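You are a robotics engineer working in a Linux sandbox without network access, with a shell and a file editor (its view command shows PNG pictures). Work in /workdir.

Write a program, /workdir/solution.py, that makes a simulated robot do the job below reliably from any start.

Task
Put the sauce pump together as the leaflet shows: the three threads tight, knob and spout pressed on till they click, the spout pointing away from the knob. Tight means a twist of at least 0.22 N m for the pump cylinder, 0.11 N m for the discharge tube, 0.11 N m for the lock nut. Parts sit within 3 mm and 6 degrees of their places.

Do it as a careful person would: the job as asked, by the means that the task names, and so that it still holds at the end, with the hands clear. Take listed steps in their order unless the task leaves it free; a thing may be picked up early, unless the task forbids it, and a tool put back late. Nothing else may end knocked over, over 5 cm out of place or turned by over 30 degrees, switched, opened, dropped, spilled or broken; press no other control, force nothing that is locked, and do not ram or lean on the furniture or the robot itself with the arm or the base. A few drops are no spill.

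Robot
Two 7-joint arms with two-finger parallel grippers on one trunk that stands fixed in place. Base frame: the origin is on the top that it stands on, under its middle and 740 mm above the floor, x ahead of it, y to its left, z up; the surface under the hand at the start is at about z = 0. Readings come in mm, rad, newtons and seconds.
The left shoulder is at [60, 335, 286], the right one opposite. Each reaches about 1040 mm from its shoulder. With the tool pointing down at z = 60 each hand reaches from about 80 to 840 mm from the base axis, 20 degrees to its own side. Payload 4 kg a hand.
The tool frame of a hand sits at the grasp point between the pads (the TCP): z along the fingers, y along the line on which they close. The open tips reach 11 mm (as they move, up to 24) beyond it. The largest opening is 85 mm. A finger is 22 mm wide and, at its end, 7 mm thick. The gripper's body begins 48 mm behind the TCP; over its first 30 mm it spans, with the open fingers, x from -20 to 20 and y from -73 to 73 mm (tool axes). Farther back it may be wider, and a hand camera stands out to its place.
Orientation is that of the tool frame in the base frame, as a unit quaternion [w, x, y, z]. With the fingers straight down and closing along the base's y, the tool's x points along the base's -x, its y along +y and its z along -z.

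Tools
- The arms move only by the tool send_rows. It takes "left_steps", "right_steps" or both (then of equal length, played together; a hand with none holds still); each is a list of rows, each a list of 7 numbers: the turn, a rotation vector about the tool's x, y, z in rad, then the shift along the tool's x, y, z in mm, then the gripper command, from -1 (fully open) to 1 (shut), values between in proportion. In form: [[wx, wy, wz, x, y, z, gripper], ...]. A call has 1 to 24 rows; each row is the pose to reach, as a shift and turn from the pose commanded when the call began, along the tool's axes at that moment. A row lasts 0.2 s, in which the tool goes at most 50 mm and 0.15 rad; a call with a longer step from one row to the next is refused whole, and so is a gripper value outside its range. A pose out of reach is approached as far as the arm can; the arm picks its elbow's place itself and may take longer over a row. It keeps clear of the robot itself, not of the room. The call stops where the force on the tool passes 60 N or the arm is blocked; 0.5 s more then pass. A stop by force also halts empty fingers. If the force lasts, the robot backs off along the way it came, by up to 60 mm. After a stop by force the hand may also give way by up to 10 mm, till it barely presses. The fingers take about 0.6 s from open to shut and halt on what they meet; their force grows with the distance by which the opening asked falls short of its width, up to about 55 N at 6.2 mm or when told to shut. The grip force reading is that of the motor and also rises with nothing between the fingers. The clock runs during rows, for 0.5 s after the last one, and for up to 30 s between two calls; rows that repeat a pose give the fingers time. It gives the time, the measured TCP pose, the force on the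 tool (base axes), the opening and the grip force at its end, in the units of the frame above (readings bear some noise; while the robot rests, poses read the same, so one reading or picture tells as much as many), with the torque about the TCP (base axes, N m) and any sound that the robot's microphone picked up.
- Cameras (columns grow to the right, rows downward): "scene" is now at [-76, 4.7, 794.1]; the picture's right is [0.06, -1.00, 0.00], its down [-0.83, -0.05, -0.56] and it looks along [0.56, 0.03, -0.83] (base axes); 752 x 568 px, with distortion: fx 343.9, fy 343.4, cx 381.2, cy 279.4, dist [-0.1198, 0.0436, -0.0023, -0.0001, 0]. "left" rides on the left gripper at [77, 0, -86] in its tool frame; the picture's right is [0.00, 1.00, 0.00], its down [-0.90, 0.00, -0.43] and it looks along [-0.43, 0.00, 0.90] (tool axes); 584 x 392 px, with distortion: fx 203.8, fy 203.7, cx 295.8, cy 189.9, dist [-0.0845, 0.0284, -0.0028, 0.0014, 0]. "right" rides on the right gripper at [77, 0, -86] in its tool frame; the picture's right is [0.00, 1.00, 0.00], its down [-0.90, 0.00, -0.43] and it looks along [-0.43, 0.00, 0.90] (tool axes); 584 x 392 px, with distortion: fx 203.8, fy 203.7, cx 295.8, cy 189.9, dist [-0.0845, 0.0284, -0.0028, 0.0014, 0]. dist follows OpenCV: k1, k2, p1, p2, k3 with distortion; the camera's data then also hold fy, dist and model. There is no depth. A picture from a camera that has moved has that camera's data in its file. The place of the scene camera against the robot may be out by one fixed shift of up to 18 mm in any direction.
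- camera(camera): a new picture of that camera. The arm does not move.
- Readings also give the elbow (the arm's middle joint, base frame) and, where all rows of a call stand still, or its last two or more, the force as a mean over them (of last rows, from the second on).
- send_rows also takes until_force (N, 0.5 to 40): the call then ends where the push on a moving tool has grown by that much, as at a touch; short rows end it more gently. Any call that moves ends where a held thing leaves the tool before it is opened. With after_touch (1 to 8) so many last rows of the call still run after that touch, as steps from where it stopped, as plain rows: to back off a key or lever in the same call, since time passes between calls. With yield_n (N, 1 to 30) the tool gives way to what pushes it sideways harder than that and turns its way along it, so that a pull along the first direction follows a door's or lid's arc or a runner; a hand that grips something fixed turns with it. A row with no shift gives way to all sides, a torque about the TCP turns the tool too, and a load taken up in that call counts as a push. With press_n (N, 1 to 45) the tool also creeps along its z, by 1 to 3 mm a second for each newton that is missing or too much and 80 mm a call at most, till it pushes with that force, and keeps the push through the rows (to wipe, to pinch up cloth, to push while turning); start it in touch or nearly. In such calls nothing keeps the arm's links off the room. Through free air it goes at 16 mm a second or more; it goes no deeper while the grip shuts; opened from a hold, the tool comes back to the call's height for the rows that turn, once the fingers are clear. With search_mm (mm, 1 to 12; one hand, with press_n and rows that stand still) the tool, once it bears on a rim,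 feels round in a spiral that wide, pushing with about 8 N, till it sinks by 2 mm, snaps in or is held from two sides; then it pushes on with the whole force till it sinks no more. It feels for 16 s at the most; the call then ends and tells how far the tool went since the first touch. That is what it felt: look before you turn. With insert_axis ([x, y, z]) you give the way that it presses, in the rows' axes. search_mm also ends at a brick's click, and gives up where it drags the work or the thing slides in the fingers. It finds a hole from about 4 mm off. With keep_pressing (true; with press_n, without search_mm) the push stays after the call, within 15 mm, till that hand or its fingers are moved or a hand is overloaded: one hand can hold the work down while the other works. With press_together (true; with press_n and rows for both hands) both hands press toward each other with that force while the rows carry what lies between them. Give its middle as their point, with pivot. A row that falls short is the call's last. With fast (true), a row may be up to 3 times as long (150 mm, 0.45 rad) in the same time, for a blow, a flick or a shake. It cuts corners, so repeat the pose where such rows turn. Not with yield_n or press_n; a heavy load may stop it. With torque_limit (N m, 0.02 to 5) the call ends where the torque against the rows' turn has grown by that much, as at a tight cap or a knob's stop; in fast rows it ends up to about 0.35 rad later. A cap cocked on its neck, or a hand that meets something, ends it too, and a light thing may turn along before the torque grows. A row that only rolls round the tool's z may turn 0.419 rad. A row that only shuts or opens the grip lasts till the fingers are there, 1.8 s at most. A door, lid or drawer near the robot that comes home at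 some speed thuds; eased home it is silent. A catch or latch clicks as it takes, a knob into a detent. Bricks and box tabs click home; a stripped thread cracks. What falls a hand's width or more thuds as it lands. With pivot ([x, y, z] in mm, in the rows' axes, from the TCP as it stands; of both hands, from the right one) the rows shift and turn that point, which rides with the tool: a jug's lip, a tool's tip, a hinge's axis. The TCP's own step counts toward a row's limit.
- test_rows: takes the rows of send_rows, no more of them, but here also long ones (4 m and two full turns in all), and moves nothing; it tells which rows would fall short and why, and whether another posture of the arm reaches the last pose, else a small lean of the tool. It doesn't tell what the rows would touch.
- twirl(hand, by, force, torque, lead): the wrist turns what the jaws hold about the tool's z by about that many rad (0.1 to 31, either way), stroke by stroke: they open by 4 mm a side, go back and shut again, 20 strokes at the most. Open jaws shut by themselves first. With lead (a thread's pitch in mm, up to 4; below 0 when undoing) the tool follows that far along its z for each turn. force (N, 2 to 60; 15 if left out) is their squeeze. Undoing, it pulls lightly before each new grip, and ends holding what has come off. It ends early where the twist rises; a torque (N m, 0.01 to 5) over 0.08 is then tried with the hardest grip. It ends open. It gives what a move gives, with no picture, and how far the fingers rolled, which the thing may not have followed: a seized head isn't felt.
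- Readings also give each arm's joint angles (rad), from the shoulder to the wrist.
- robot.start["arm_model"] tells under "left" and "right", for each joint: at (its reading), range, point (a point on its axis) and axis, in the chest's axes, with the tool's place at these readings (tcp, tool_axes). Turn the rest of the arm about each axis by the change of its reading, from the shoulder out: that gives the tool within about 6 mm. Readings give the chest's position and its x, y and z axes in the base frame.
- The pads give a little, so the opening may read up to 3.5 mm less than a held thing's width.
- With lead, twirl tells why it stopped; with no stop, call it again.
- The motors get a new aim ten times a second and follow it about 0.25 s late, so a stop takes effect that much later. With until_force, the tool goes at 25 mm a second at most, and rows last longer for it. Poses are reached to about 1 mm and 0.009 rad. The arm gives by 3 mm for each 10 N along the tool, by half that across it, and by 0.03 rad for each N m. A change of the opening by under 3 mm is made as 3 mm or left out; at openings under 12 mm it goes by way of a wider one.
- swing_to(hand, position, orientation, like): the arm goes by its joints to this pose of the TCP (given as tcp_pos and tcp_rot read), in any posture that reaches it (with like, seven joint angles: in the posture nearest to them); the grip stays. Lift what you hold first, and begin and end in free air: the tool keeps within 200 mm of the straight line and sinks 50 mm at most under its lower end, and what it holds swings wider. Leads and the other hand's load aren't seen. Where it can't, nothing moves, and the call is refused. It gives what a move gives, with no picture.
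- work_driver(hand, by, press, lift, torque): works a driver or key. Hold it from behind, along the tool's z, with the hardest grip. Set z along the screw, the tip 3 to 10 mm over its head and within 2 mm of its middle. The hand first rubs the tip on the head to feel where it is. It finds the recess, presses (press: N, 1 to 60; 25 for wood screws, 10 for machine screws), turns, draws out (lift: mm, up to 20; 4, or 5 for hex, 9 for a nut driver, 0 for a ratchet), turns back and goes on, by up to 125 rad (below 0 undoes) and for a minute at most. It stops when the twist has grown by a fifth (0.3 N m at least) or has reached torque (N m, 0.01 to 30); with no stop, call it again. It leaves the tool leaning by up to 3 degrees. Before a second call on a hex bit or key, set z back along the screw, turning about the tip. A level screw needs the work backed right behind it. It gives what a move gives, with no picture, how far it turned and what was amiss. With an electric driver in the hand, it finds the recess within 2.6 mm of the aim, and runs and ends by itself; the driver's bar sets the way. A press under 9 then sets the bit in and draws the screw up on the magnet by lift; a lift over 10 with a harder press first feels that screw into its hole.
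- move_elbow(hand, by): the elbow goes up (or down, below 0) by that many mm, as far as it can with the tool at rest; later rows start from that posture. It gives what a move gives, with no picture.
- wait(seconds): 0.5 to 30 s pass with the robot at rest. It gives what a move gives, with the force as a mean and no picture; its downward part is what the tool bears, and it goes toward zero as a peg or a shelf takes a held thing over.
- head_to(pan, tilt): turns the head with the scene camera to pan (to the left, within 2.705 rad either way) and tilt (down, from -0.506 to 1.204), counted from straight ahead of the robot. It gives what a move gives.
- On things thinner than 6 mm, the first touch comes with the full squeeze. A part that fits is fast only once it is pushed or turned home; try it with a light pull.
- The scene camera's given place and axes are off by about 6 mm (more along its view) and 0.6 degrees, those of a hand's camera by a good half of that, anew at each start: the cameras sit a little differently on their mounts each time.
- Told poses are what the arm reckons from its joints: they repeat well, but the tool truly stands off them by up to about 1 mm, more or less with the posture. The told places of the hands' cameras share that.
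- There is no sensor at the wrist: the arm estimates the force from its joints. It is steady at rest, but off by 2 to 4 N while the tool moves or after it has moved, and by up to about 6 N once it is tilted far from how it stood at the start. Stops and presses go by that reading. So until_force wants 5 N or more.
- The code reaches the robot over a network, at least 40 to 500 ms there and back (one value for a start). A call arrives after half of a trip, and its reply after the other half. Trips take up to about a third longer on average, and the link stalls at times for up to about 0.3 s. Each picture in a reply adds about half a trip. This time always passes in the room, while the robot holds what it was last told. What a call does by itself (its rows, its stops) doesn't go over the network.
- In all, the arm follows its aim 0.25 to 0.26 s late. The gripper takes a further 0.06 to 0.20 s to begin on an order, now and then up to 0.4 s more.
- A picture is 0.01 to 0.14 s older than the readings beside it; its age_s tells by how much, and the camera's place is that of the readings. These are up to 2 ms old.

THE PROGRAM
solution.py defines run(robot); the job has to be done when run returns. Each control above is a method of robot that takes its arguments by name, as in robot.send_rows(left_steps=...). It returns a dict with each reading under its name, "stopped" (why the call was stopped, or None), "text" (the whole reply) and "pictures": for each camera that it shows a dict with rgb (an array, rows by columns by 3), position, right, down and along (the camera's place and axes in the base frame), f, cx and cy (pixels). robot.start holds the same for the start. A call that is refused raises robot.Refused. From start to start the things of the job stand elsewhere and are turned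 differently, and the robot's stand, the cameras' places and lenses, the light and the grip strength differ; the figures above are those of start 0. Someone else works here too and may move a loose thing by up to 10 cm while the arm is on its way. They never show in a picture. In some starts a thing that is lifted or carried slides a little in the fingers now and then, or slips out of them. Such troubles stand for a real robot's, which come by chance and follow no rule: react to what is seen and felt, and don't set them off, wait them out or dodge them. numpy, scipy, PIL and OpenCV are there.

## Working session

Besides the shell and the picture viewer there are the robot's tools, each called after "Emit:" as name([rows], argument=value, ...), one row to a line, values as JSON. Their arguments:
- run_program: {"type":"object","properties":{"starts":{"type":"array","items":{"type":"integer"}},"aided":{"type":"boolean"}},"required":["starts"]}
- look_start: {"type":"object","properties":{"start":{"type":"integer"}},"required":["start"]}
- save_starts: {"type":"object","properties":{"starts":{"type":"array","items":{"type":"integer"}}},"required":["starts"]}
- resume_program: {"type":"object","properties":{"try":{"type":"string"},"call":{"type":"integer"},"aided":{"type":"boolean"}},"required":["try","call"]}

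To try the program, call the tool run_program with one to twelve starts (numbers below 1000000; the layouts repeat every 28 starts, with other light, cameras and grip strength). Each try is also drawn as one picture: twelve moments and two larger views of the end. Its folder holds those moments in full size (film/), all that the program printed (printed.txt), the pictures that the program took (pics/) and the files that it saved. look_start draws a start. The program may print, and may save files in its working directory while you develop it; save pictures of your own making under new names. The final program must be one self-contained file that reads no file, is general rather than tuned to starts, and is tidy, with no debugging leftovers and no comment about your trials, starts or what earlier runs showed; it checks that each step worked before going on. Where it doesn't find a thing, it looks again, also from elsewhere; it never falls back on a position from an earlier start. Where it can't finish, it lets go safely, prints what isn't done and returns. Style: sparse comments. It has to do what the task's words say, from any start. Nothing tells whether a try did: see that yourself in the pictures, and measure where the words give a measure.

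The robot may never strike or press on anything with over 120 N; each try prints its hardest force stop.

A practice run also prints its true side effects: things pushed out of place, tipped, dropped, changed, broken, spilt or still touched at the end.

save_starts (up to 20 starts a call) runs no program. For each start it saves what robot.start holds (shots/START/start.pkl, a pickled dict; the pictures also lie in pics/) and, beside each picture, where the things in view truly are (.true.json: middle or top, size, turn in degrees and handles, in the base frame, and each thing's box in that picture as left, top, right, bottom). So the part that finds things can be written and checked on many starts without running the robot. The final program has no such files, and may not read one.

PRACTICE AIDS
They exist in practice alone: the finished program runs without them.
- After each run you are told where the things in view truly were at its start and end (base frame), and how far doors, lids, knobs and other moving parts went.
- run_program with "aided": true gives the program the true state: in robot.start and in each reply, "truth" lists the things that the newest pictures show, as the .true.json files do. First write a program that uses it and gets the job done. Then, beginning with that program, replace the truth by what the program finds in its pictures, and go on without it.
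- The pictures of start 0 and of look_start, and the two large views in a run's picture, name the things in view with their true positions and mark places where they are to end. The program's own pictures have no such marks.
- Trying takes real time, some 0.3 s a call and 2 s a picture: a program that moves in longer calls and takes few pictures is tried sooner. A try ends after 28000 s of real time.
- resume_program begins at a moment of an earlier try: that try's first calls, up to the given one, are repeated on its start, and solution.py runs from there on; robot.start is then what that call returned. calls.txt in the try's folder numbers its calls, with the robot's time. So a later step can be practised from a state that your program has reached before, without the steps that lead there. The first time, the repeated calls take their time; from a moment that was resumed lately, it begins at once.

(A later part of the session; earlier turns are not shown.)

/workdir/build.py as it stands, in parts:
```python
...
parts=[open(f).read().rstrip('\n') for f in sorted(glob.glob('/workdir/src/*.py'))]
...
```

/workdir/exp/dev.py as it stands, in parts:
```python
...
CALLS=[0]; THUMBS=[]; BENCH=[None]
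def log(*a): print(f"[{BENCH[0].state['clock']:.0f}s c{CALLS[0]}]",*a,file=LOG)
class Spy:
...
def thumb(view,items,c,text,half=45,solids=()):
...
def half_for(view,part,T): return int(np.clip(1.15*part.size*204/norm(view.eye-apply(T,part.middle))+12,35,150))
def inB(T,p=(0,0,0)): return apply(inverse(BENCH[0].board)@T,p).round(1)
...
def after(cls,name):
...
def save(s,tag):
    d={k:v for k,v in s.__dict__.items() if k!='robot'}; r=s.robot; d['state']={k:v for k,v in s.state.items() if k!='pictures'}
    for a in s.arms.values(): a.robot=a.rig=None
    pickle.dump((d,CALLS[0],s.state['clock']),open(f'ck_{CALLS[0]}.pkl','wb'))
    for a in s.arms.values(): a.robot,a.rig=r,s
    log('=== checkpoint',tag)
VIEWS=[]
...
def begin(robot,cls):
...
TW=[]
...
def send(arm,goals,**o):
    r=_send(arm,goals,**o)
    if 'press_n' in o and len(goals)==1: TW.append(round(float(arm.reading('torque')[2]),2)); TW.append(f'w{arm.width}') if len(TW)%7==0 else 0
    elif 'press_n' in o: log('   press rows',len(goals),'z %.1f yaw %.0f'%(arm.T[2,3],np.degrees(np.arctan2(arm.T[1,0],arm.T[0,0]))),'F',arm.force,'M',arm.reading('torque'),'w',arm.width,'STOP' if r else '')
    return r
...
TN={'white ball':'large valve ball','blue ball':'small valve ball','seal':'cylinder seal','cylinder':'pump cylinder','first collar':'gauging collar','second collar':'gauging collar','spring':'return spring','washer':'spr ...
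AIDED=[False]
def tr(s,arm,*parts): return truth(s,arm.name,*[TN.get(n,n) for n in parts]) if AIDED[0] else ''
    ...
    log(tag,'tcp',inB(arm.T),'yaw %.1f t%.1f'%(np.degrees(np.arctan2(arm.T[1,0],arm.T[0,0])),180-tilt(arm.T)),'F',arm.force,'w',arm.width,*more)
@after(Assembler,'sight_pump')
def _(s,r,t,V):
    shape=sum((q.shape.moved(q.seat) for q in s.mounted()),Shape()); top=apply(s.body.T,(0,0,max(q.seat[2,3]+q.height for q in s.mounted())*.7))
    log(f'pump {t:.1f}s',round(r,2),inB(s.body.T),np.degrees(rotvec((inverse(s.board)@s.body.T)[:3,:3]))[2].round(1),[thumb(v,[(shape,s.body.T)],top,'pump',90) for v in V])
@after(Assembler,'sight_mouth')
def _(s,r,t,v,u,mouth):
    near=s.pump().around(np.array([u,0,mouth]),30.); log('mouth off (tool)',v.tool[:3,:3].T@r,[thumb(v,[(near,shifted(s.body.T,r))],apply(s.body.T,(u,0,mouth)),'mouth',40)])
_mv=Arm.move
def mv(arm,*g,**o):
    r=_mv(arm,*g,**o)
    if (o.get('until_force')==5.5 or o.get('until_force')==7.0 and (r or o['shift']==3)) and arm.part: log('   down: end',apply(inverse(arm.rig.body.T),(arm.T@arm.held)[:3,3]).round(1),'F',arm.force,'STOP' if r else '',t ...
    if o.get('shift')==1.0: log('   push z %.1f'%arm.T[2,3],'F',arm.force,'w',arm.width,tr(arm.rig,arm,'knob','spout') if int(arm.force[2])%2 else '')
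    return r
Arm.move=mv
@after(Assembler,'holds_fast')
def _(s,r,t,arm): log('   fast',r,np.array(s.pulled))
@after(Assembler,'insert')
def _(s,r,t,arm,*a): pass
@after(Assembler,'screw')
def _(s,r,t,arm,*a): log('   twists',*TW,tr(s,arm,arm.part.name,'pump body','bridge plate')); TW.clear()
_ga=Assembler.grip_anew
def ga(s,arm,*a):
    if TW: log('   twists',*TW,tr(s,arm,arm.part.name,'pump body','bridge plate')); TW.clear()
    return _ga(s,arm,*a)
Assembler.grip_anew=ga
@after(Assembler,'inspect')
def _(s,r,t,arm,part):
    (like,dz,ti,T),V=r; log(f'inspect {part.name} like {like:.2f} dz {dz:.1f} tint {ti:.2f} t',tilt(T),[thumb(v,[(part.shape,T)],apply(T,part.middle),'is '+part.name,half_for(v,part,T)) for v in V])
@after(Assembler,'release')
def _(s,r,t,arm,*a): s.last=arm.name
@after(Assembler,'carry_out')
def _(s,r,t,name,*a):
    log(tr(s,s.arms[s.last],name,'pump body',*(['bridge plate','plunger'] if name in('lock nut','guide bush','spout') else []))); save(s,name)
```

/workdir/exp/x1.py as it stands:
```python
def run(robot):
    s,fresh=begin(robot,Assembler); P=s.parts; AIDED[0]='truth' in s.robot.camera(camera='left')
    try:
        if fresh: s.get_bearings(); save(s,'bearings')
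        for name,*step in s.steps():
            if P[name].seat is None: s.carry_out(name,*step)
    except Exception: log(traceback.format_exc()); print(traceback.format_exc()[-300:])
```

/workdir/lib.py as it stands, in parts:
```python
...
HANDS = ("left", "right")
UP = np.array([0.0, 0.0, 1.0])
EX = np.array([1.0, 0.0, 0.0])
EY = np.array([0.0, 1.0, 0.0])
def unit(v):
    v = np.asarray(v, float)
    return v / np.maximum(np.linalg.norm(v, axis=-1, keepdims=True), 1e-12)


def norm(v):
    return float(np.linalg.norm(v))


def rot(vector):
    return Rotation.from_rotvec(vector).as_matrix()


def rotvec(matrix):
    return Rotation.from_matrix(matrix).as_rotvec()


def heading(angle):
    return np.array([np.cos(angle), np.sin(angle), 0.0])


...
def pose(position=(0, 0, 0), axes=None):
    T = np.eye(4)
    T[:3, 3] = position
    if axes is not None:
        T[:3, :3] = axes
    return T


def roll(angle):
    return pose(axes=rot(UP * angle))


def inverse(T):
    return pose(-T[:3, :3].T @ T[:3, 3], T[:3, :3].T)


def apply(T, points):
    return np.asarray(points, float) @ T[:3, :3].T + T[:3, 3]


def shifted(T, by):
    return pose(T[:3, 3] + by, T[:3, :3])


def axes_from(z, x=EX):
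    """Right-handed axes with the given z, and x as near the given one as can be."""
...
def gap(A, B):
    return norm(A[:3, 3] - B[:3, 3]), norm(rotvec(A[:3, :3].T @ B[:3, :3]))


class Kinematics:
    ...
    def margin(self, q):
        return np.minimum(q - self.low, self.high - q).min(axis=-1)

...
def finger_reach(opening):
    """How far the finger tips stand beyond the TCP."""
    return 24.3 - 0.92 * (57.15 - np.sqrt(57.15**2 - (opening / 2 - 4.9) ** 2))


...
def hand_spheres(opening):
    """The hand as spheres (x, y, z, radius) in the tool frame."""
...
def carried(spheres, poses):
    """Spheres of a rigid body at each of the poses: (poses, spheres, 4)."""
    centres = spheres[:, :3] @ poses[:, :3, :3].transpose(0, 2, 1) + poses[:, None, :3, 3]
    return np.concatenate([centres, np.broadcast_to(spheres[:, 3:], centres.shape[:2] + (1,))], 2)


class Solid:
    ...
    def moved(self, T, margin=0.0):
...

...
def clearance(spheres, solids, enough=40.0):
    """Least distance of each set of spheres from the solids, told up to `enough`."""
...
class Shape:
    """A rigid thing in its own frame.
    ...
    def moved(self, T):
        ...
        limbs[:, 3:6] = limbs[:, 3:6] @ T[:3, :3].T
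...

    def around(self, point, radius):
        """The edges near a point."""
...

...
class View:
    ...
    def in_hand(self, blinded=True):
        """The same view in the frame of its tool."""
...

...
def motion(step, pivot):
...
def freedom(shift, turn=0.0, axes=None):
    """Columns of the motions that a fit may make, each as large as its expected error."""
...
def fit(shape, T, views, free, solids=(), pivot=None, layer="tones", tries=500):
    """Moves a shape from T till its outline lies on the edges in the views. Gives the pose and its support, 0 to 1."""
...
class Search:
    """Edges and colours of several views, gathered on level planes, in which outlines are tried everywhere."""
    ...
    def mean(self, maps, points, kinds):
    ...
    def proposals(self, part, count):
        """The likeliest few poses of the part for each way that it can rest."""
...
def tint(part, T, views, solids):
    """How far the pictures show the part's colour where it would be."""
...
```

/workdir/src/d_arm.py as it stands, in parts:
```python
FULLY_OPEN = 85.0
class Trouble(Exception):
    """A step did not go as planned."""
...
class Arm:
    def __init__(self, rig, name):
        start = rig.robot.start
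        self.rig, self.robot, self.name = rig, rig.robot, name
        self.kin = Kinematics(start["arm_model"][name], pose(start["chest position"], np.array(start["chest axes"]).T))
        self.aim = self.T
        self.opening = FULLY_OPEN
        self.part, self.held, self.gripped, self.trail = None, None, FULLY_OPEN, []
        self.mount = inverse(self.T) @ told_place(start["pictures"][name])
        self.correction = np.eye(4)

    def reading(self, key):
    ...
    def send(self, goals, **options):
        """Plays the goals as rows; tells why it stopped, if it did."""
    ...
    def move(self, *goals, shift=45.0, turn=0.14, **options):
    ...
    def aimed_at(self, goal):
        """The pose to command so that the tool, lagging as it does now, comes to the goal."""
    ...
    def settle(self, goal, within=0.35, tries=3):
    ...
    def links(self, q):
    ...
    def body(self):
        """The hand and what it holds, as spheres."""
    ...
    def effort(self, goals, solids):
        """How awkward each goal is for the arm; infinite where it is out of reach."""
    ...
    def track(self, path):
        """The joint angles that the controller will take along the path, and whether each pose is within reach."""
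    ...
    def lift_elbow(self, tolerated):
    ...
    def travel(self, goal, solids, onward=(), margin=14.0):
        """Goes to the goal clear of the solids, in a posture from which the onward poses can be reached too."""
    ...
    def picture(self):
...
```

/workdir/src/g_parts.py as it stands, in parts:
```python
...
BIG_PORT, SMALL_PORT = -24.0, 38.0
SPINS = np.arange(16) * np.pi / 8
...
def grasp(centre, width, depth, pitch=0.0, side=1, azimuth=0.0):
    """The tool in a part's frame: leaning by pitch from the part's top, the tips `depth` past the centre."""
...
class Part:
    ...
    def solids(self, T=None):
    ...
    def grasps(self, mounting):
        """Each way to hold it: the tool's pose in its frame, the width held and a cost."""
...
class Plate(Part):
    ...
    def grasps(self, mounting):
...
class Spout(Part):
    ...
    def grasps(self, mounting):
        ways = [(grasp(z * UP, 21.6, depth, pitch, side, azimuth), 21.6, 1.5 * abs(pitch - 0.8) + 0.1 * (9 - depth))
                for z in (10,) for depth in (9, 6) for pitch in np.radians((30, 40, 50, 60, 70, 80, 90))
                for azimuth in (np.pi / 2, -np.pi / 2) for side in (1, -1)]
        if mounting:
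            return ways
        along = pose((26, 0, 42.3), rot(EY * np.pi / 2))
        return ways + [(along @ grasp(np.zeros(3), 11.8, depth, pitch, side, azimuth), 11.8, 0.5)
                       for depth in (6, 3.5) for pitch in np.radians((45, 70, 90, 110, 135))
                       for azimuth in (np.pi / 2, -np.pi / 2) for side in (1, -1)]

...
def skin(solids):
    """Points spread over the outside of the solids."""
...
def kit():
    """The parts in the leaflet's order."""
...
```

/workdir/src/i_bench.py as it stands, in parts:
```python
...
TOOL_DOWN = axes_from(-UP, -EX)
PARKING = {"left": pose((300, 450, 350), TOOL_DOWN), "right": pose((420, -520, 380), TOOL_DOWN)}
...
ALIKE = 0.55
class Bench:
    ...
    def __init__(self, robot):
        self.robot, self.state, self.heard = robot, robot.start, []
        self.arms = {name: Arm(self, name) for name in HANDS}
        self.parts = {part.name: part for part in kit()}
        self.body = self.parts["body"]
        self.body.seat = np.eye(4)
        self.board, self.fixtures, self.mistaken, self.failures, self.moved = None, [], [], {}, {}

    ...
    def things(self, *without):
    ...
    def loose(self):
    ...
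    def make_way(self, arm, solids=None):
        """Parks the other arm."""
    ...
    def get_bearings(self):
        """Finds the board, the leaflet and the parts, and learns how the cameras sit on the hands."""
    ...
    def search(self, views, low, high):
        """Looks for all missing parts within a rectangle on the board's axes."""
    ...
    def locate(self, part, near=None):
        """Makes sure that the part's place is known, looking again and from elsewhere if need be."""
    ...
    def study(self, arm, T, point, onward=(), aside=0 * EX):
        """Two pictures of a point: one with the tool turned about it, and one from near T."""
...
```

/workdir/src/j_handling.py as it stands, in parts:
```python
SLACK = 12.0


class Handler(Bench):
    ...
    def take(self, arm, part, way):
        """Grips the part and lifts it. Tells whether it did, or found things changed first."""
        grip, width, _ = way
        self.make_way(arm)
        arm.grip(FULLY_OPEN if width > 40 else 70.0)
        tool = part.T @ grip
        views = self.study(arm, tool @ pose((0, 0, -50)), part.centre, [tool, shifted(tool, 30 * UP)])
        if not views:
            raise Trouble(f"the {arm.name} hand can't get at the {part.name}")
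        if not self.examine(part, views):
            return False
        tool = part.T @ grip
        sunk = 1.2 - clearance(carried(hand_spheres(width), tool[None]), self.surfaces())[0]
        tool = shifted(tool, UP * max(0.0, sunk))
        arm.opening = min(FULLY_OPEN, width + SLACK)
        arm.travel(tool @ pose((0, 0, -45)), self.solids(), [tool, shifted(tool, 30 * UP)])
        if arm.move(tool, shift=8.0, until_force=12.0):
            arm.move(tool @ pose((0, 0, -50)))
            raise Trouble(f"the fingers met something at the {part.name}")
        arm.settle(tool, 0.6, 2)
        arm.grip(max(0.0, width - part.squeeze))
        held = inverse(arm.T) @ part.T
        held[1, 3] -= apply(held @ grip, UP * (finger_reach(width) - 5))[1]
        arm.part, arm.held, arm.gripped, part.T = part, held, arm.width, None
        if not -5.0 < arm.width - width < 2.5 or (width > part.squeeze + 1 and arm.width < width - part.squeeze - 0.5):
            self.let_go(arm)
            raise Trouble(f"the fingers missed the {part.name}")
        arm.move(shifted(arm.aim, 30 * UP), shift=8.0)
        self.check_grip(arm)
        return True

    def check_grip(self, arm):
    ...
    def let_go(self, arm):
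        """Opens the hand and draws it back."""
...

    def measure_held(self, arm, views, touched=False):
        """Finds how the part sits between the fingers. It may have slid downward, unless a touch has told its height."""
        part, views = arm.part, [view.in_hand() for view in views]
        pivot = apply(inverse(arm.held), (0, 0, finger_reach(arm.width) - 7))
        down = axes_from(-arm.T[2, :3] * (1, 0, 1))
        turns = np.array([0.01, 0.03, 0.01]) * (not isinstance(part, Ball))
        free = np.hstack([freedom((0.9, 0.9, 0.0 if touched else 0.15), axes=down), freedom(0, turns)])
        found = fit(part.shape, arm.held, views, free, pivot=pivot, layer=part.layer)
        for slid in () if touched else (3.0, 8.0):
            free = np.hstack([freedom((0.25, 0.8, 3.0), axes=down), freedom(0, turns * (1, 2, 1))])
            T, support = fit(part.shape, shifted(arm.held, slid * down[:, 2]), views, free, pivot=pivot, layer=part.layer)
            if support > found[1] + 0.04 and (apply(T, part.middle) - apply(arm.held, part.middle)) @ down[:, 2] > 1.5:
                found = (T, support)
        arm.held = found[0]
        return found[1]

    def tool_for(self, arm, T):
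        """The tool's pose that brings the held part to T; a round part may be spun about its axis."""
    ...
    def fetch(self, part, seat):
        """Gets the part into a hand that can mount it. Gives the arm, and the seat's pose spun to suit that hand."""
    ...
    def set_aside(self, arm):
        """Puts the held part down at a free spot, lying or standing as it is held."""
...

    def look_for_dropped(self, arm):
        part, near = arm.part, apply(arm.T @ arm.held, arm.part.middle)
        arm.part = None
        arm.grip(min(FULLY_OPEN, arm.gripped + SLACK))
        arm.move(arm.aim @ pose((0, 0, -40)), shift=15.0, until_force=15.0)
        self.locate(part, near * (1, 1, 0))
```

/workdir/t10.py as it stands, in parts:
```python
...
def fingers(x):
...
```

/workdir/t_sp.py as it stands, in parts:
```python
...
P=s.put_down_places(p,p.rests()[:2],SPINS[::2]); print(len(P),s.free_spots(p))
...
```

View /workdir/v/a.png

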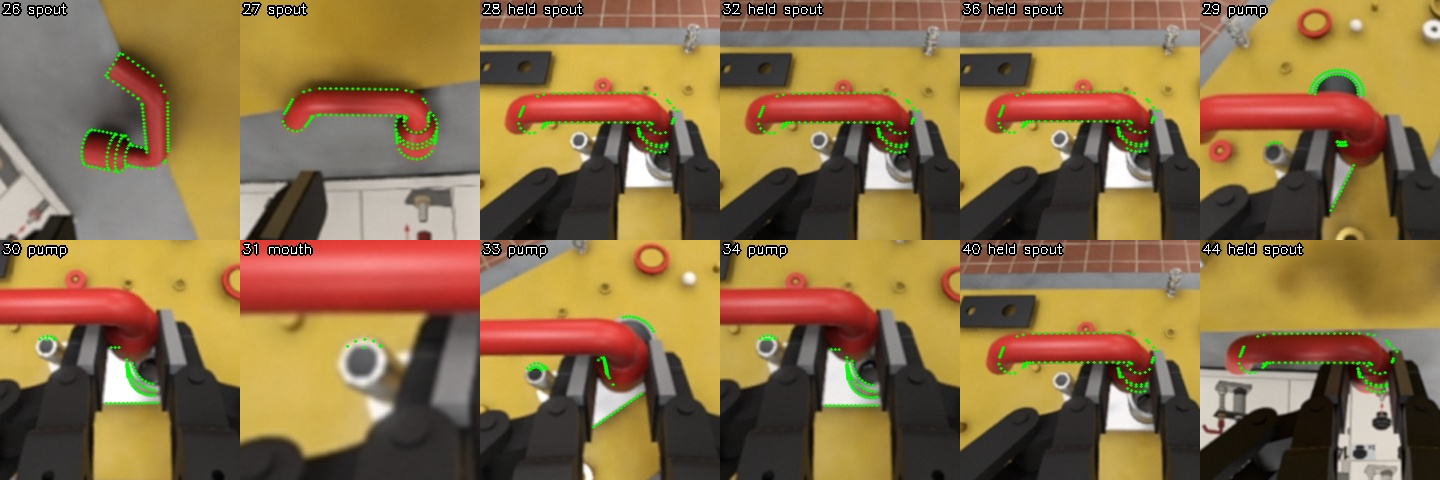

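```bash
cd /workdir; rm -rf src_bak_047; cp -r src src_bak_047; cat > src/k_steps.py <<'E'
TURN = 2 * np.pi
BOSS_TOP, PLATE_TOP, CYLINDER_TOP, TUBE_TOP, ROD_TOP = 38.0, 121.0, 116.0, 161.0, 218.5
NUDGES = 1.1 * np.array([(0, 0, 0), (1, 0, 0), (-1, 0, 0), (0, 1, 0), (0, -1, 0), (2, 0, 0), (-2, 0, 0),
                         (1, 1, 0), (-1, -1, 0), (1, -1, 0), (-1, 1, 0), (3, 0, 0), (-3, 0, 0)])


def rolls(T, angle, step):
    return [T @ roll(a) for a in np.linspace(0, angle, int(abs(angle) / step) + 2)[1:]]


def rolled(before, after):
    return (rotvec((inverse(before) @ after)[:3, :3])[2] + 0.1) % TURN - 0.1


class Assembler(Handler):
    """Mounts the parts. The pump's frame lies under the body's middle, with x toward the small port."""

    def mounted(self):
        return [part for part in self.parts.values() if part.seat is not None]

    def pump(self):
        return sum((part.shape.moved(part.seat) for part in self.mounted()), Shape())

    def place_pump(self, T):
        for part in self.mounted():
            part.T = T @ part.seat

    def clutter(self):
        return [solid for part in self.loose() if part.T is not None for solid in part.solids()]

    def sight_pump(self, views):
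        """Measures where the pump stands. Gives how far that is from where it was thought to be."""
        shape, before, clutter = self.pump(), self.body.T, self.clutter()

        def best(starts):
            T, _ = max((fit(shape, T, views, freedom((4, 4, 0), (0, 0, 0.05)), clutter, tries=200) for T in starts),
                       key=lambda f: f[1])
            return fit(shape, T, views, freedom((1, 1, 0), (0, 0, 0.01)), clutter)

        T, self.support = best([before] + [before @ motion(np.r_[0, 0, 0, 0, 0, turn], u * EX)
                                           for turn in (-0.1, -0.22, -0.34, 0.12) for u in (BIG_PORT, SMALL_PORT)])
        if self.support < 0.35:
            middle = apply(inverse(self.board), before[:3, 3])[:2]
            finds = Search(views, self.board, self.fixtures + clutter, middle - 130, middle + 130).proposals(self.body, 3)
            far, support = best([before] + [F @ roll(turn) for F in finds for turn in (0, np.pi)])
            if support > max(self.support + 0.1, 0.35):
                T, self.support = far, support
        self.place_pump(T)
        return gap(before, T)[0]

    def hover(self, arm, seat, mouth):
        """Pictures of the held part and the mouth that it is to enter; the last one is taken as the hand will stand."""
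        part = arm.part
        aside = -EX * (np.hypot(*part.skin[:, :2].T).max() + 8) if part.round else EY * np.copysign(52, arm.held[1, 0])
        for _ in range(3):
            T = shifted(self.body.T @ seat, UP * (mouth - seat[2, 3]))
            tool = self.tool_for(arm, T)
            views = self.study(arm, shifted(tool, 18 * UP), T[:3, 3], [tool], aside)
            if not views:
                raise Trouble(f"the {arm.name} hand can't get at the pump")
            self.check_grip(arm)
            if self.sight_pump(views) < 8:
                return views
        raise Trouble("the pump's place is uncertain")

    def sight_mouth(self, view, u, mouth):
        """How far the mouth seems off its place in this view. The held part is seen with the same errors."""
        near = self.pump().around(np.array([u, 0, mouth]), 30.0)
        T, support = fit(near, self.body.T, [view], freedom((1.2, 1.2, 0)), self.clutter())
        off = (T[:3, 3] - self.body.T[:3, 3]) * (support > 0.3)
        sight = unit((apply(T, (u, 0, 0)) - view.eye) * (1, 1, 0))
        return off - (1 - DEPTH_TRUST) * (off @ sight) * sight

    def probe(self, arm, entry, depth):
        """Lowers the held part gently from just over the entry pose. Gives how far it got below that."""
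        stopped = arm.move(arm.aimed_at(shifted(entry, 2.0 * UP)), shift=2.5, until_force=7.0)
        if not stopped:
            arm.settle(shifted(entry, 2.0 * UP), 0.25, 4)
            stopped = arm.move(shifted(arm.aim, -UP * (min(depth, 4.0) + 3.5)), shift=1.2, until_force=5.5)
        if not stopped and depth > 4:
            arm.move(shifted(arm.aim, -UP * (depth - 4)), shift=3.0, until_force=7.0)
        return entry[2, 3] - arm.T[2, 3]

    def feel_in(self, arm, entry, depth, nudges, confirm=None):
        """Tries the entry pose and spots round it till the held part goes in. Else it ends over the entry."""
        level = axes_from(UP, np.cross(entry[:3, 1], UP))
        for nudge in nudges:
            sunk = self.probe(arm, shifted(entry, level @ nudge), depth)
            if sunk > min(depth - 5.5 if confirm else 0.6 * depth, 3.5) and (done := confirm(arm) if confirm else True):
                return done
            if not arm.touched and sunk < 1.0 and depth > 3:
                arm.held, entry, arm.touched = shifted(arm.held, arm.T[2, :3] * sunk), shifted(entry, -sunk * UP), True
            arm.move(shifted(arm.T, UP * max(entry[2, 3] + 3 - arm.T[2, 3], 3.0)), shift=8.0)
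            self.check_grip(arm)
        return False

    def insert(self, arm, seat, mouth, depth, confirm=None):
        """Lowers the held part till its end is `depth` past the mouth, or till it stops well inside."""
        for nudges in (NUDGES[:5], NUDGES, 1.6 * NUDGES):
            views = self.hover(arm, seat, mouth)
            self.measure_held(arm, views)
            off = self.sight_mouth(views[-1], seat[0, 3], mouth)
            entry = shifted(self.tool_for(arm, self.body.T @ seat), UP * (mouth - seat[2, 3]) + off)
            arm.move(shifted(entry, 14 * UP), shift=15.0)
            if done := self.feel_in(arm, entry, depth, nudges, confirm):
                return done
            arm.move(shifted(arm.aim, 17 * UP), shift=8.0)
        raise Trouble(f"the {arm.part.name} would not go into its place")

    def turning_room(self, arm, solids):
        """How far the open hand can roll back and forth."""
        angles = np.arange(0, 6.5, 0.1)
        spheres, room = hand_spheres(min(FULLY_OPEN, arm.gripped + 9)), []
        for sign in (-1, 1):
            path = np.array([arm.T @ roll(sign * a) for a in angles])
            q, reached = arm.track(path)
            blocked = ~reached
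            for space, least in ((clearance(carried(spheres, path), solids), 4.0), (clearance(arm.links(q), solids), 25.0),
                                 (100 * arm.kin.margin(q), 25.0)):
                blocked |= space < min(least, space[0] - 0.5)
            room.append(angles[max(np.argmax(np.r_[blocked, True]) - 1, 0)])
        return room

    def holds_fast(self, arm):
        """Tries the held part with a light pull."""
        arm.move(shifted(arm.T, UP))
        rest, height, force = arm.aim, arm.T[2, 3], arm.force[2]
        arm.move(shifted(rest, 4 * UP), shift=1.5)
        pull = (force - arm.force[2] + 2.5 * (height + 4 - arm.T[2, 3])) / 2
        arm.move(shifted(rest, -UP), shift=1.5)
        return pull > 3.0

    def stroke(self, arm, angle):
        """Turns the held part while pressing the pump onto the board. Tells whether the twist stopped it."""
        return arm.send(rolls(arm.aim, angle, 0.25), torque_limit=0.35, press_n=14.0, keep_pressing=True)

    def ease_off(self, arm):
        arm.move(shifted(arm.aim, UP * max(0.0, arm.force[2]) / 2.8), shift=4.0)

    def start_thread(self, arm):
        """Gives the part a first turn. Tells by how much, if the thread has taken it."""
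        angle = float(np.clip(self.turning_room(arm, self.solids())[1] - 0.1, 0.3, 2.0))
        self.stroke(arm, angle)
        self.ease_off(arm)
        return angle * self.holds_fast(arm)

    def grip_anew(self, arm, place, solids):
        """Opens, rolls back and grips again. Gives the angle that the hand can turn from there."""
        arm.grip(arm.gripped + 9)
        arm.aim = arm.T
        upright = pose(place, axes_from(-UP, arm.T[:3, 0]))
        arm.move(shifted(upright, 3 * UP))
        arm.lift_elbow(40.0)
        back, forth = self.turning_room(arm, solids)
        back = min(back, max(0.0, 5.9 - forth), 3.2)
        arm.send(rolls(arm.aim, -back, 0.4))
        arm.move(arm.aimed_at(upright @ roll(-back)))
        arm.settle(upright @ roll(-back), 0.6, 2)
        arm.grip(0.0)
        if abs(arm.width - arm.gripped) > 3:
            raise Trouble(f"the fingers have lost the {arm.part.name}")
        return back + forth

    def tighten(self, arm, steps, enough):
        """Turns on by small steps. Tells whether the twist, which reads noisily, has surely become enough."""
        twists = []
        for _ in range(steps):
            arm.send(rolls(arm.aim, 0.045, 0.1), press_n=15.0, keep_pressing=True)
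            twists.append(arm.reading("torque")[2])
            if any(np.mean(twists[-n:]) > enough + 0.04 + 0.22 / np.sqrt(n) for n in range(2, len(twists) + 1)):
                return True
        return False

    def screw(self, arm, pitch, turns, needed, turned):
        """Turns the held part down its thread, stroke by stroke, till it is tight."""
        others, idle, stiff = self.solids(), [0.08], False
        top = np.r_[(arm.T @ arm.held)[:2, 3], arm.T[2, 3] + 1]
        room = self.turning_room(arm, others)[1]
        for _ in range(45):
            start, left, tight = arm.T, (turns - turned) * TURN, False
            if left > 0.5 and room > 0.3 and not stiff:
                stiff = self.stroke(arm, min(room - 0.1, left - 0.3, 5.9)) or arm.reading("torque")[2] > 0.33
                idle += [] if stiff else [arm.reading("torque")[2]]
                room, left = room - rolled(start, arm.T), left - rolled(start, arm.T)
            if (stiff or left <= 0.5) and room > 0.8:
                tight = self.tighten(arm, min(int(room / 0.045) - 2, 14 if left > 0.5 else 30), needed + np.median(idle))
                stiff = False
            turned += rolled(start, arm.T) / TURN
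            self.ease_off(arm)
            if tight:
                return
            if turned > turns + 1.5:
                break
            room = self.grip_anew(arm, top - UP * pitch * min(turned, turns), others)
        raise Trouble(f"the {arm.part.name} did not come tight")

    def clicked(self):
        return any(re.search("click|snap", sound) for sound in self.heard)

    def push(self, arm, lowest, limit):
        """Pushes straight down by small steps till something clicks, or to the height or the force given."""
        start = arm.T[:2, 3]
        while arm.T[2, 3] > lowest and arm.force[2] < limit and not self.clicked():
            if arm.move(shifted(arm.aim, np.r_[0.7 * (start - arm.T[:2, 3]), -2.0]), shift=1.0):
                break
        self.ease_off(arm)

    def press_home(self, part):
        """Presses a part down with the finger tips: on the knob's top, or on the shoulder of the spout's socket."""
        opening, height = (0.0, part.height) if part.round else (12.5, 24.0)
        tools = np.array([pose(apply(part.T, UP * (height + finger_reach(opening))), self.body.T[:3, :3] @ rot(UP * turn) @ TOOL_DOWN)
                          for turn in (SPINS if part.round else (0, np.pi))])
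        tools = tools[clearance(carried(hand_spheres(30.0), tools), self.things(part)) > 3]
        costs = np.array([arm.effort(tools, self.solids()) for arm in self.arms.values()])
        if not np.isfinite(costs).any():
            raise Trouble(f"no hand can press the {part.name}")
        hand, k = np.unravel_index(costs.argmin(), costs.shape)
        arm, tool = self.arms[HANDS[hand]], tools[k]
        self.make_way(arm)
        arm.grip(30.0)
        arm.travel(shifted(tool, 50 * UP), self.solids(), [tool])
        arm.move(arm.aimed_at(shifted(tool, 20 * UP)))
        arm.settle(shifted(tool, 20 * UP))
        arm.grip(opening)
        arm.move(shifted(arm.aim, -22 * UP), shift=2.0, until_force=7.0)
        self.push(arm, tool[2, 3] - 4, 53.0)
        arm.move(shifted(arm.T, 4 * UP))
        arm.grip(30.0)
        arm.move(shifted(arm.aim, 45 * UP))
        self.last = arm

    def pick(self, part, u, z):
        """Fetches the part. Gives the arm and the seat on the pump, spun to suit that hand."""
        arm, seat = self.fetch(part, self.body.T @ pose((u, 0, z)))
        return arm, pose((u, 0, z), self.body.T[:3, :3].T @ seat[:3, :3])

    def take_hold(self, part):
        """Grips a part that is on the pump."""
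        T = self.inspect(part)[1]
        part.T = shifted(part.T, UP * max(0.0, T[2, 3] - part.T[2, 3] - 1))
        plan = self.plan(part, part.grasps(True), [(part.T, 0.0)])[1]
        if not plan:
            raise Trouble(f"no hand can take the {part.name}")
        arm, way, part.T, _ = plan
        self.make_way(arm)
        self.close_on(arm, part, way)
        part.seat = None
        return arm

    def release(self, arm, u, z):
        part, self.last = arm.part, arm
        self.let_go(arm)
        part.seat = pose((u, 0, z))
        self.place_pump(self.body.T)

    def inspect(self, part):
        """Looks at a part on the pump. Gives its likeness and its pose."""
        top, arm = apply(part.T, UP * part.height), self.last
        self.make_way(arm)
        views = self.study(arm, pose(top + 45 * UP, axes_from(-UP, arm.T[:3, 0])), top, aside=-25 * EX)
        seat, part.seat, part.T = part.seat, None, None
        self.sight_pump(views)
        others, found = self.things(part), []
        for rise in (0.0, 4.0, 9.0):
            T, support = fit(part.shape, shifted(self.body.T @ seat, rise * UP), views,
                             freedom((0.6, 0.6, 1.5), (0.02, 0.02, 0.02 if part.round else 0.06)), others, layer=part.layer, tries=150)
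            likeness = support / part.usual - 0.01 * rise
            found.append(((likeness + tint(part, T, views, others)) / 2 if isinstance(part, Ball) else likeness, T))
        part.seat = seat
        self.place_pump(self.body.T)
        return max(found, key=lambda f: f[0])

    def drop_in(self, part, u, z, mouth, low=None):
        """Lowers a part to its seat, or to `low` where the fingers can go no deeper."""
        if part.seat is None:
            arm, seat = self.pick(part, u, low or z)
            self.insert(arm, seat, mouth, mouth - seat[2, 3] - 1.5 * bool(low))
            self.release(arm, u, z)

    def steer_down(self, part, u, z, mouth, low):
        """Takes a part down the rod, then steers it over the tube (the plate) or into the plate's hole (the bush)."""
        if part.seat is None:
            arm, seat = self.pick(part, u, low)
            self.insert(arm, seat, ROD_TOP, ROD_TOP - mouth - 9)
        else:
            arm = self.take_hold(part)
            arm.move(shifted(arm.T, UP * max(4.0, self.body.T[2, 3] + mouth + 4 - (arm.T @ arm.held)[2, 3])), shift=4.0)
        T = arm.T @ arm.held
        place = np.r_[T[:2, 3], self.body.T[2, 3] + mouth]
        if part.round:
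            plate = self.parts["bridge plate"]
            seen, _ = fit(plate.shape, plate.T, [arm.picture()], freedom((1, 1, 0), (0, 0, 0.015)), self.things(plate))
            place = apply(seen, (u, 0, plate.height))
        entered = self.feel_in(arm, self.tool_for(arm, pose(place, T[:3, :3])), mouth - low, NUDGES)
        self.release(arm, u, z)
        if not entered:
            raise Trouble(f"the {part.name} would not go down to its seat")

    def screw_on(self, part, u, z, mouth, pitch, turns, needed):
        if part.seat is None:
            arm, seat = self.pick(part, u, z + pitch * turns)
            turned = self.insert(arm, seat, mouth, mouth - seat[2, 3] + 1, self.start_thread) / TURN
        else:
            arm, turned = self.take_hold(part), 0.0
        try:
            self.screw(arm, pitch, turns, needed, turned)
        finally:
            self.release(arm, u, z)

    def press_on(self, part, u, z, mouth):
        if part.seat is None:
            arm, seat = self.pick(part, u, z)
            self.heard.clear()
            self.insert(arm, seat, mouth, 6.0)
            self.push(arm, self.tool_for(arm, self.body.T @ seat)[2, 3] - 3, 26.0)
            self.release(arm, u, z)
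        if not self.clicked():
            self.check(part)
            self.press_home(part)
        if not self.clicked():
            print(f"no click was heard from the {part.name}, though it was pressed as hard as it may be")

    def steps(self):
        """The leaflet's steps: part, means, place along the pump, height of the seat, and what the means needs."""
        return [("white ball", self.drop_in, BIG_PORT, 26.0, BOSS_TOP, 35.5),
                ("blue ball", self.drop_in, SMALL_PORT, 26.0, BOSS_TOP, 35.5),
                ("seal", self.drop_in, BIG_PORT, 26.0, BOSS_TOP, 31.5),
                ("cylinder", self.screw_on, BIG_PORT, 31.0, BOSS_TOP, 2.0, 3, 0.22),
                ("discharge tube", self.screw_on, SMALL_PORT, 26.0, BOSS_TOP, 2.0, 3, 0.11),
                ("plunger", self.drop_in, BIG_PORT, 50.0, CYLINDER_TOP),
                ("bridge plate", self.steer_down, 0.0, 116.0, TUBE_TOP, 116.0),
                ("lock nut", self.screw_on, SMALL_PORT, 121.0, TUBE_TOP, 1.5, 6, 0.11),
                ("guide bush", self.steer_down, BIG_PORT, 116.0, PLATE_TOP, 118.5),
                ("first collar", self.drop_in, BIG_PORT, 131.0, ROD_TOP, 153.0),
                ("second collar", self.drop_in, BIG_PORT, 141.0, ROD_TOP, 153.0),
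                ("spring", self.drop_in, BIG_PORT, 151.0, ROD_TOP, 153.0),
                ("washer", self.drop_in, BIG_PORT, 201.0, ROD_TOP, 204.0),
                ("knob", self.press_on, BIG_PORT, 208.5, ROD_TOP),
                ("spout", self.press_on, SMALL_PORT, 143.0, TUBE_TOP)]

    def check(self, part):
        """Makes sure that a part let go on the pump is there, and has not fallen somewhere else."""
        if self.inspect(part)[0] > ALIKE:
            return
        seat, near, part.seat, part.T = part.seat, part.centre * (1, 1, 0), None, None
        try:
            self.locate(part, near)
        except Trouble:
            print(f"the {part.name} is hard to see on the pump, but lies nowhere else")
            part.seat = seat
            return self.place_pump(self.body.T)
        raise Trouble(f"the {part.name} is not on the pump")

    def look_for_dropped(self, arm, u, z):
        part = arm.part
        near = apply(arm.T @ arm.held, part.middle) * (1, 1, 0)
        if norm(near[:2] - apply(self.body.T, (u, 0, 0))[:2]) < 30:
            self.release(arm, u, z)
            self.heard.clear()
            if self.inspect(part)[0] > ALIKE + 0.15:
                return
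        else:
            self.let_go(arm)
        part.seat = part.T = None
        self.locate(part, near)

    def carry_out(self, name, step, u, z, *how):
        part, trouble = self.parts[name], None
        for _ in range(6):
            try:
                for arm in self.arms.values():
                    if arm.part and isinstance(trouble, Dropped):
                        self.look_for_dropped(arm, u, z)
                    elif arm.part:
                        self.set_aside(arm)
                if trouble and not isinstance(trouble, Dropped) and part.seat is None and part.T is not None:
                    self.look_again(part)
                step(part, u, z, *how)
                return self.check(part)
            except (Trouble, Dropped, self.robot.Refused) as raised:
                trouble = raised
                print(f"{name}: {trouble}")
        raise Trouble(f"the {name} could not be mounted")

    def stand_clear(self):
        for arm in self.arms.values():
            try:
                if arm.part:
                    self.set_aside(arm)
            except (Trouble, Dropped, self.robot.Refused):
                self.let_go(arm)
            try:
                arm.travel(PARKING[arm.name], self.solids())
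            except (Trouble, self.robot.Refused) as trouble:
                print(trouble)


def run(robot):
    bench = Assembler(robot)
    steps = bench.steps()
    try:
        bench.get_bearings()
        while steps:
            bench.carry_out(*steps[0])
            steps.pop(0)
        print("The pump is put together.")
    except (Trouble, robot.Refused, ValueError, IndexError) as trouble:
        print(f"Stopped: {trouble}. Not done: {', '.join(step[0] for step in steps)}.")
    if bench.fixtures:
        bench.stand_clear()
E
python3 - <<'E'
import re
def sub(f,a,b):
    s=open(f).read(); assert s.count(a)==1,(f,a,s.count(a)); open(f,'w').write(s.replace(a,b))
J='src/j_handling.py'
sub(J,'SLACK = 12.0\n','SLACK = 12.0\nDEPTH_TRUST = 0.5  # a single camera tells distance poorly\n')
sub(J,'''        grip, width, _ = way
        self.make_way(arm)''','''        grip, width, _ = way
        self.make_way(arm)''')
sub(J,'''            return False
        tool = part.T @ grip
        sunk''','''            return False
        self.close_on(arm, part, way)
        arm.move(shifted(arm.aim, 30 * UP), shift=8.0)
        self.check_grip(arm)
        return True

    def close_on(self, arm, part, way):
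        grip, width, _ = way
        tool = part.T @ grip
        sunk''')
sub(J,'''        arm.part, arm.held, arm.gripped, part.T = part, held, arm.width, None
''','''        arm.part, arm.held, arm.gripped, arm.touched, part.T = part, held, arm.width, False, None
''')
sub(J,'''            raise Trouble(f"the fingers missed the {part.name}")
        arm.move(shifted(arm.aim, 30 * UP), shift=8.0)
        self.check_grip(arm)
        return True
''','''            raise Trouble(f"the fingers missed the {part.name}")
''')
sub(J,'''    def measure_held(self, arm, views, touched=False):
        """Finds how the part sits between the fingers. It may have slid downward, unless a touch has told its height."""
        part, views = arm.part, [view.in_hand() for view in views]''','''    def measure_held(self, arm, views):
        """Finds how the part sits between the fingers. It may have slid downward."""
        part, views = arm.part, [view.in_hand() for view in views]''')
sub(J,'''(0.9, 0.9, 0.0 if touched else 0.15), axes=down), freedom(0, turns)])
        found = fit(part.shape, arm.held, views, free, pivot=pivot, layer=part.layer)
        for slid in () if touched else (3.0, 8.0):''','''(0.9, 0.9, 0.15), axes=down), freedom(0, turns)])
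        T, support = fit(part.shape, arm.held, views, free, pivot=pivot, layer=part.layer)
        deeper = (T[:3, 3] - arm.held[:3, 3]) @ down[:, 0]
        found = (shifted(T, -(1 - DEPTH_TRUST) * deeper * down[:, 0]), support)
        for slid in (3.0, 8.0):''')
sub(J,'''                found = (T, support)
        arm.held = found[0]''','''                found, arm.touched = (T, support), False
        arm.held = found[0]''')
s=open(J).read(); s=s[:s.index('    def look_for_dropped')]+'''    def look_again(self, part):
        """Finds a loose part anew, from above."""
        near, part.T = part.centre * (1, 1, 0), None
        self.locate(part, near)
'''; open(J,'w').write(s)
sub('src/d_arm.py','self.part, self.held, self.gripped, self.trail = None, None, FULLY_OPEN, []','self.part, self.held, self.gripped, self.touched, self.trail = None, None, FULLY_OPEN, False, []')
sub('src/i_bench.py','self.board, self.fixtures, self.mistaken, self.failures, self.moved = None, [], [], {}, {}','self.board, self.last, self.fixtures, self.mistaken, self.failures, self.moved = None, None, [], [], {}, {}')
G='src/g_parts.py'
sub(G,'''        ways = [(grasp(z * UP, 21.6, depth, pitch, side, azimuth), 21.6, 1.5 * abs(pitch - 0.8) + 0.1 * (9 - depth))
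                for z in (10,) for depth in (9, 6) for pitch in np.radians((30, 40, 50, 60, 70, 80, 90))
                for azimuth in (np.pi / 2, -np.pi / 2) for side in (1, -1)]''','''        ways = [(grasp(10 * UP, 21.6, depth, pitch, side, azimuth) @ pose(aside * EX), 21.6,
                 1.5 * abs(pitch - 0.8) + 0.1 * (9 - depth) + 0.15 * abs(aside))
                for depth in (9, 6, 4) for pitch in np.radians((30, 40, 50, 60, 70, 80, 90))
                for azimuth in (np.pi / 2, -np.pi / 2) for side in (1, -1) for aside in (0, 5, -5)]''')
sub(G,'''        along = pose((26, 0, 42.3), rot(EY * np.pi / 2))
        return ways + [(along @ grasp(np.zeros(3), 11.8, depth, pitch, side, azimuth), 11.8, 0.5)
                       for depth in (6, 3.5) for pitch in np.radians((45, 70, 90, 110, 135))
                       for azimuth in (np.pi / 2, -np.pi / 2) for side in (1, -1)]''','''        along = pose((26, 0, 42.3), rot(EY * np.pi / 2))
        return ways + [(along @ grasp(np.zeros(3), 11.8, depth, pitch, side, azimuth + lean), 11.8, 0.5)
                       for depth in (6, 3) for pitch in np.radians((65, 90, 115)) for side in (1, -1)
                       for azimuth in (np.pi / 2, -np.pi / 2) for lean in (0, 0.2, -0.2)]''')
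D='exp/dev.py'
s=open(D).read()
a=s.index("@after(Assembler,'sight_pump')")
s=s[:a]+'''@after(Assembler,'sight_pump')
def _(s,r,t,V):
    shape=s.pump(); top=apply(s.body.T,(0,0,max(q.seat[2,3]+q.height for q in s.mounted())*.7)); s.V=V
    log(f'pump {t:.1f}s sup {s.support:.2f} moved {r:.1f}',inB(s.body.T)[:2],np.degrees(rotvec((inverse(s.board)@s.body.T)[:3,:3]))[2].round(1),[thumb(v,[(shape,s.body.T)],top,'pump',90) for v in V])
@after(Assembler,'sight_mouth')
def _(s,r,t,v,u,mouth):
    near=s.pump().around(np.array([u,0,mouth]),30.); log('mouth off (tool)',v.tool[:3,:3].T@r,[thumb(v,[(near,shifted(s.body.T,r))],apply(s.body.T,(u,0,mouth)),'mouth',40)])
@after(Assembler,'probe')
def _(s,r,t,arm,entry,depth):
    x=''
    if AIDED[0]:
        L=s.robot.camera(camera=arm.name).get('truth') or []; T={t['name']:t for t in L}; p=arm.part; n=TN.get(p.name,p.name)
        me=min([t for t in L if t['name']==n],key=lambda t:norm(np.array(t['centre'])-arm.T[:3,3]),default=None); end=apply(inverse(s.body.T),(arm.T@arm.held)[:3,3])
        tg='discharge tube' if p.name in('lock nut','spout') else 'plunger' if end[2]>112 and p.name!='plunger' else 'pump cylinder' if p.name=='plunger' else 'pump body'
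        if me and tg in T:
            c=np.array(T[tg]['centre'],float)
            if tg=='pump body': c+=heading(np.radians(T[tg]['yaw']))*(BIG_PORT if end[0]<0 else SMALL_PORT)
            if p.name=='bridge plate': c+=s.body.T[:3,0]*24
            if p.name=='spout': c+=s.body.T[:3,0]*28.3
            lev=axes_from(UP,np.cross(entry[:3,1],UP)); e=lev.T@(np.array(me['centre'])-c); x=f"ERR {e[0]:.1f} {e[1]:.1f} tilt {me['tilt']} z {me['foot_top_z']} tgtilt {T[tg]['tilt']}"
    log(f'   probe {arm.part.name} sunk {r:.1f}/{depth:.1f} end',apply(inverse(s.body.T),(arm.T@arm.held)[:3,3]).round(1),'F',arm.force.round(),x)
@after(Assembler,'holds_fast')
def _(s,r,t,arm): log('   fast',r)
@after(Assembler,'push')
def _(s,r,t,arm,lowest,limit): log('   push',*PU,'lowest %.1f'%lowest,'w',arm.width,'CLICK' if s.clicked() else 'no click',tr(s,arm,'knob','spout','pump body')); PU.clear()
PU=[]
_mv=Arm.move
def mv(arm,*g,**o):
    r=_mv(arm,*g,**o)
    if o.get('shift')==1.0: PU.append('%.1f:%.0f'%(arm.T[2,3],arm.force[2]))
    return r
Arm.move=mv
@after(Assembler,'insert')
def _(s,r,t,arm,*a): pass
@after(Assembler,'tighten')
def _(s,r,t,arm,n,enough): log('   tighten',r,'need %.2f'%enough,*TW,tr(s,arm,arm.part.name,'pump body','bridge plate')); TW.clear()
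_ins=Assembler.inspect
def ins(s,part):
    like,T=_ins(s,part); D=inverse(s.body.T@part.seat)@T
    log(f'inspect {part.name} like {like:.2f} d',D[:3,3].round(1),'rot',np.degrees(rotvec(D[:3,:3])).round(1),[thumb(v,[(part.shape,T)],apply(T,part.middle),'is '+part.name,half_for(v,part,T)) for v in s.V]); return like,T
Assembler.inspect=ins
@after(Assembler,'carry_out')
def _(s,r,t,name,*a):
    log(tr(s,s.last,name,'pump body',*(['bridge plate','plunger'] if name in('lock nut','guide bush','spout') else []))); s.V=None; save(s,name)
_print=print
def print(*a,**k):
    _print(*a,**k)
    if not k and BENCH[0]: log('PRINT',*a)
'''
s=s.replace("def log(*a): print(f","_p=print\ndef log(*a): _p(f")
s=s.replace("""    for a in s.arms.values(): a.robot,a.rig=r,s
    for p in kit():""","""    for a in s.arms.values(): a.robot,a.rig=r,s; a.touched=False
    if isinstance(getattr(s,'last',None),str): s.last=s.arms[s.last]
    for p in kit():""")
s=s.replace("; TW.append(f'w{arm.width}') if len(TW)%7==0 else 0","")
s=s.replace("""log('   press rows',len(goals),'z %.1f yaw %.0f'%(arm.T[2,3],np.degrees(np.arctan2(arm.T[1,0],arm.T[0,0]))),'F',arm.force,'M',arm.reading('torque'),'w',arm.width,'STOP' if r else '')""","""log('   stroke',len(goals),'z %.1f'%arm.T[2,3],'F',arm.force.round(),'M %.2f'%arm.reading('torque')[2],'w',arm.width,'STOP' if r else '')""")
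open(D,'w').write(s)
open('exp/x1.py','w').write('''def run(robot):
    s,fresh=begin(robot,Assembler); P=s.parts; AIDED[0]='truth' in s.robot.camera(camera='left')
    try:
        if fresh: s.get_bearings(); save(s,'bearings')
        for name,*step in s.steps():
            if P[name].seat is None: s.carry_out(name,*step)
        print('DONE')
    except Exception: log(traceback.format_exc()); print(traceback.format_exc()[-200:])
    if s.fixtures: s.stand_clear()
''')
open('exp/x3.py','w').write('''def run(robot):
    s,fresh=begin(robot,Assembler)
    try: s.get_bearings(); save(s,'bearings'); print([p.name for p in s.parts.values() if p.T is None])
    except Exception: log(traceback.format_exc()); print(traceback.format_exc()[-200:])
''')
E
cat build.py; python3 build.py exp/dev.py exp/x3.py && python3 -c "import lib" && python3 t_sp.py | tail -17
```

```text
import sys,glob
parts=[open(f).read().rstrip('\n') for f in sorted(glob.glob('/workdir/src/*.py'))]
args=sys.argv[1:]
open('/workdir/lib.py','w').write('\n\n\n'.join(parts)+'\n')
parts+=[open(f).read().rstrip('\n') for f in args]
open('/workdir/solution.py','w').write('\n\n\n'.join(parts)+'\n')
39 [(array([ 539.73, -143.  ,   11.86]), np.float64(0.0)), (array([590.55, -92.01,  11.86]), np.float64(0.3398784802781942)), (array([403.65,  43.44,  11.86]), np.float64(1.0189261668709195))]
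[-132.   54.   22.] 4.4 [ inf  inf  inf  inf  inf 0.64  inf  inf]
[-132.   54.   22.] 4.1 [ inf  inf  inf  inf  inf 0.59  inf  inf]
[-132.   54.   22.] inf [ inf  inf  inf  inf  inf 0.56  inf  inf]
[-132.   54.   22.] inf [inf inf inf inf inf 1.7 inf inf]
[-132.   54.   22.] inf [ inf  inf  inf  inf  inf 1.04  inf  inf]
[-132.   54.   22.] inf [ inf  inf  inf  inf  inf 0.83  inf  inf]
[-132.   54.   22.] 6.3 [ inf  inf  inf  inf  inf 0.74  inf  inf]
[-132.   54.   22.] inf [ inf  inf  inf  inf  inf 0.68  inf  inf]
[-132.   54.   22.] 5.2 [inf inf inf inf inf inf inf inf]
[-132.   54.   22.] 3.9 [inf inf inf inf inf inf inf inf]
[-132.   54.   22.] 3.5 [inf inf inf inf inf inf inf inf]
[-132.   54.   22.] 4.3 [inf inf inf inf inf inf inf inf]
[-132.   54.   22.] 7.3 [inf inf inf inf inf inf inf inf]
[-132.   54.   22.] 6.5 [inf inf inf inf inf inf inf inf]
[-132.   54.   22.] 5.6 [inf inf inf inf inf inf inf inf]
[-132.   54.   22.] 5.4 [inf inf inf inf inf inf inf inf]
```

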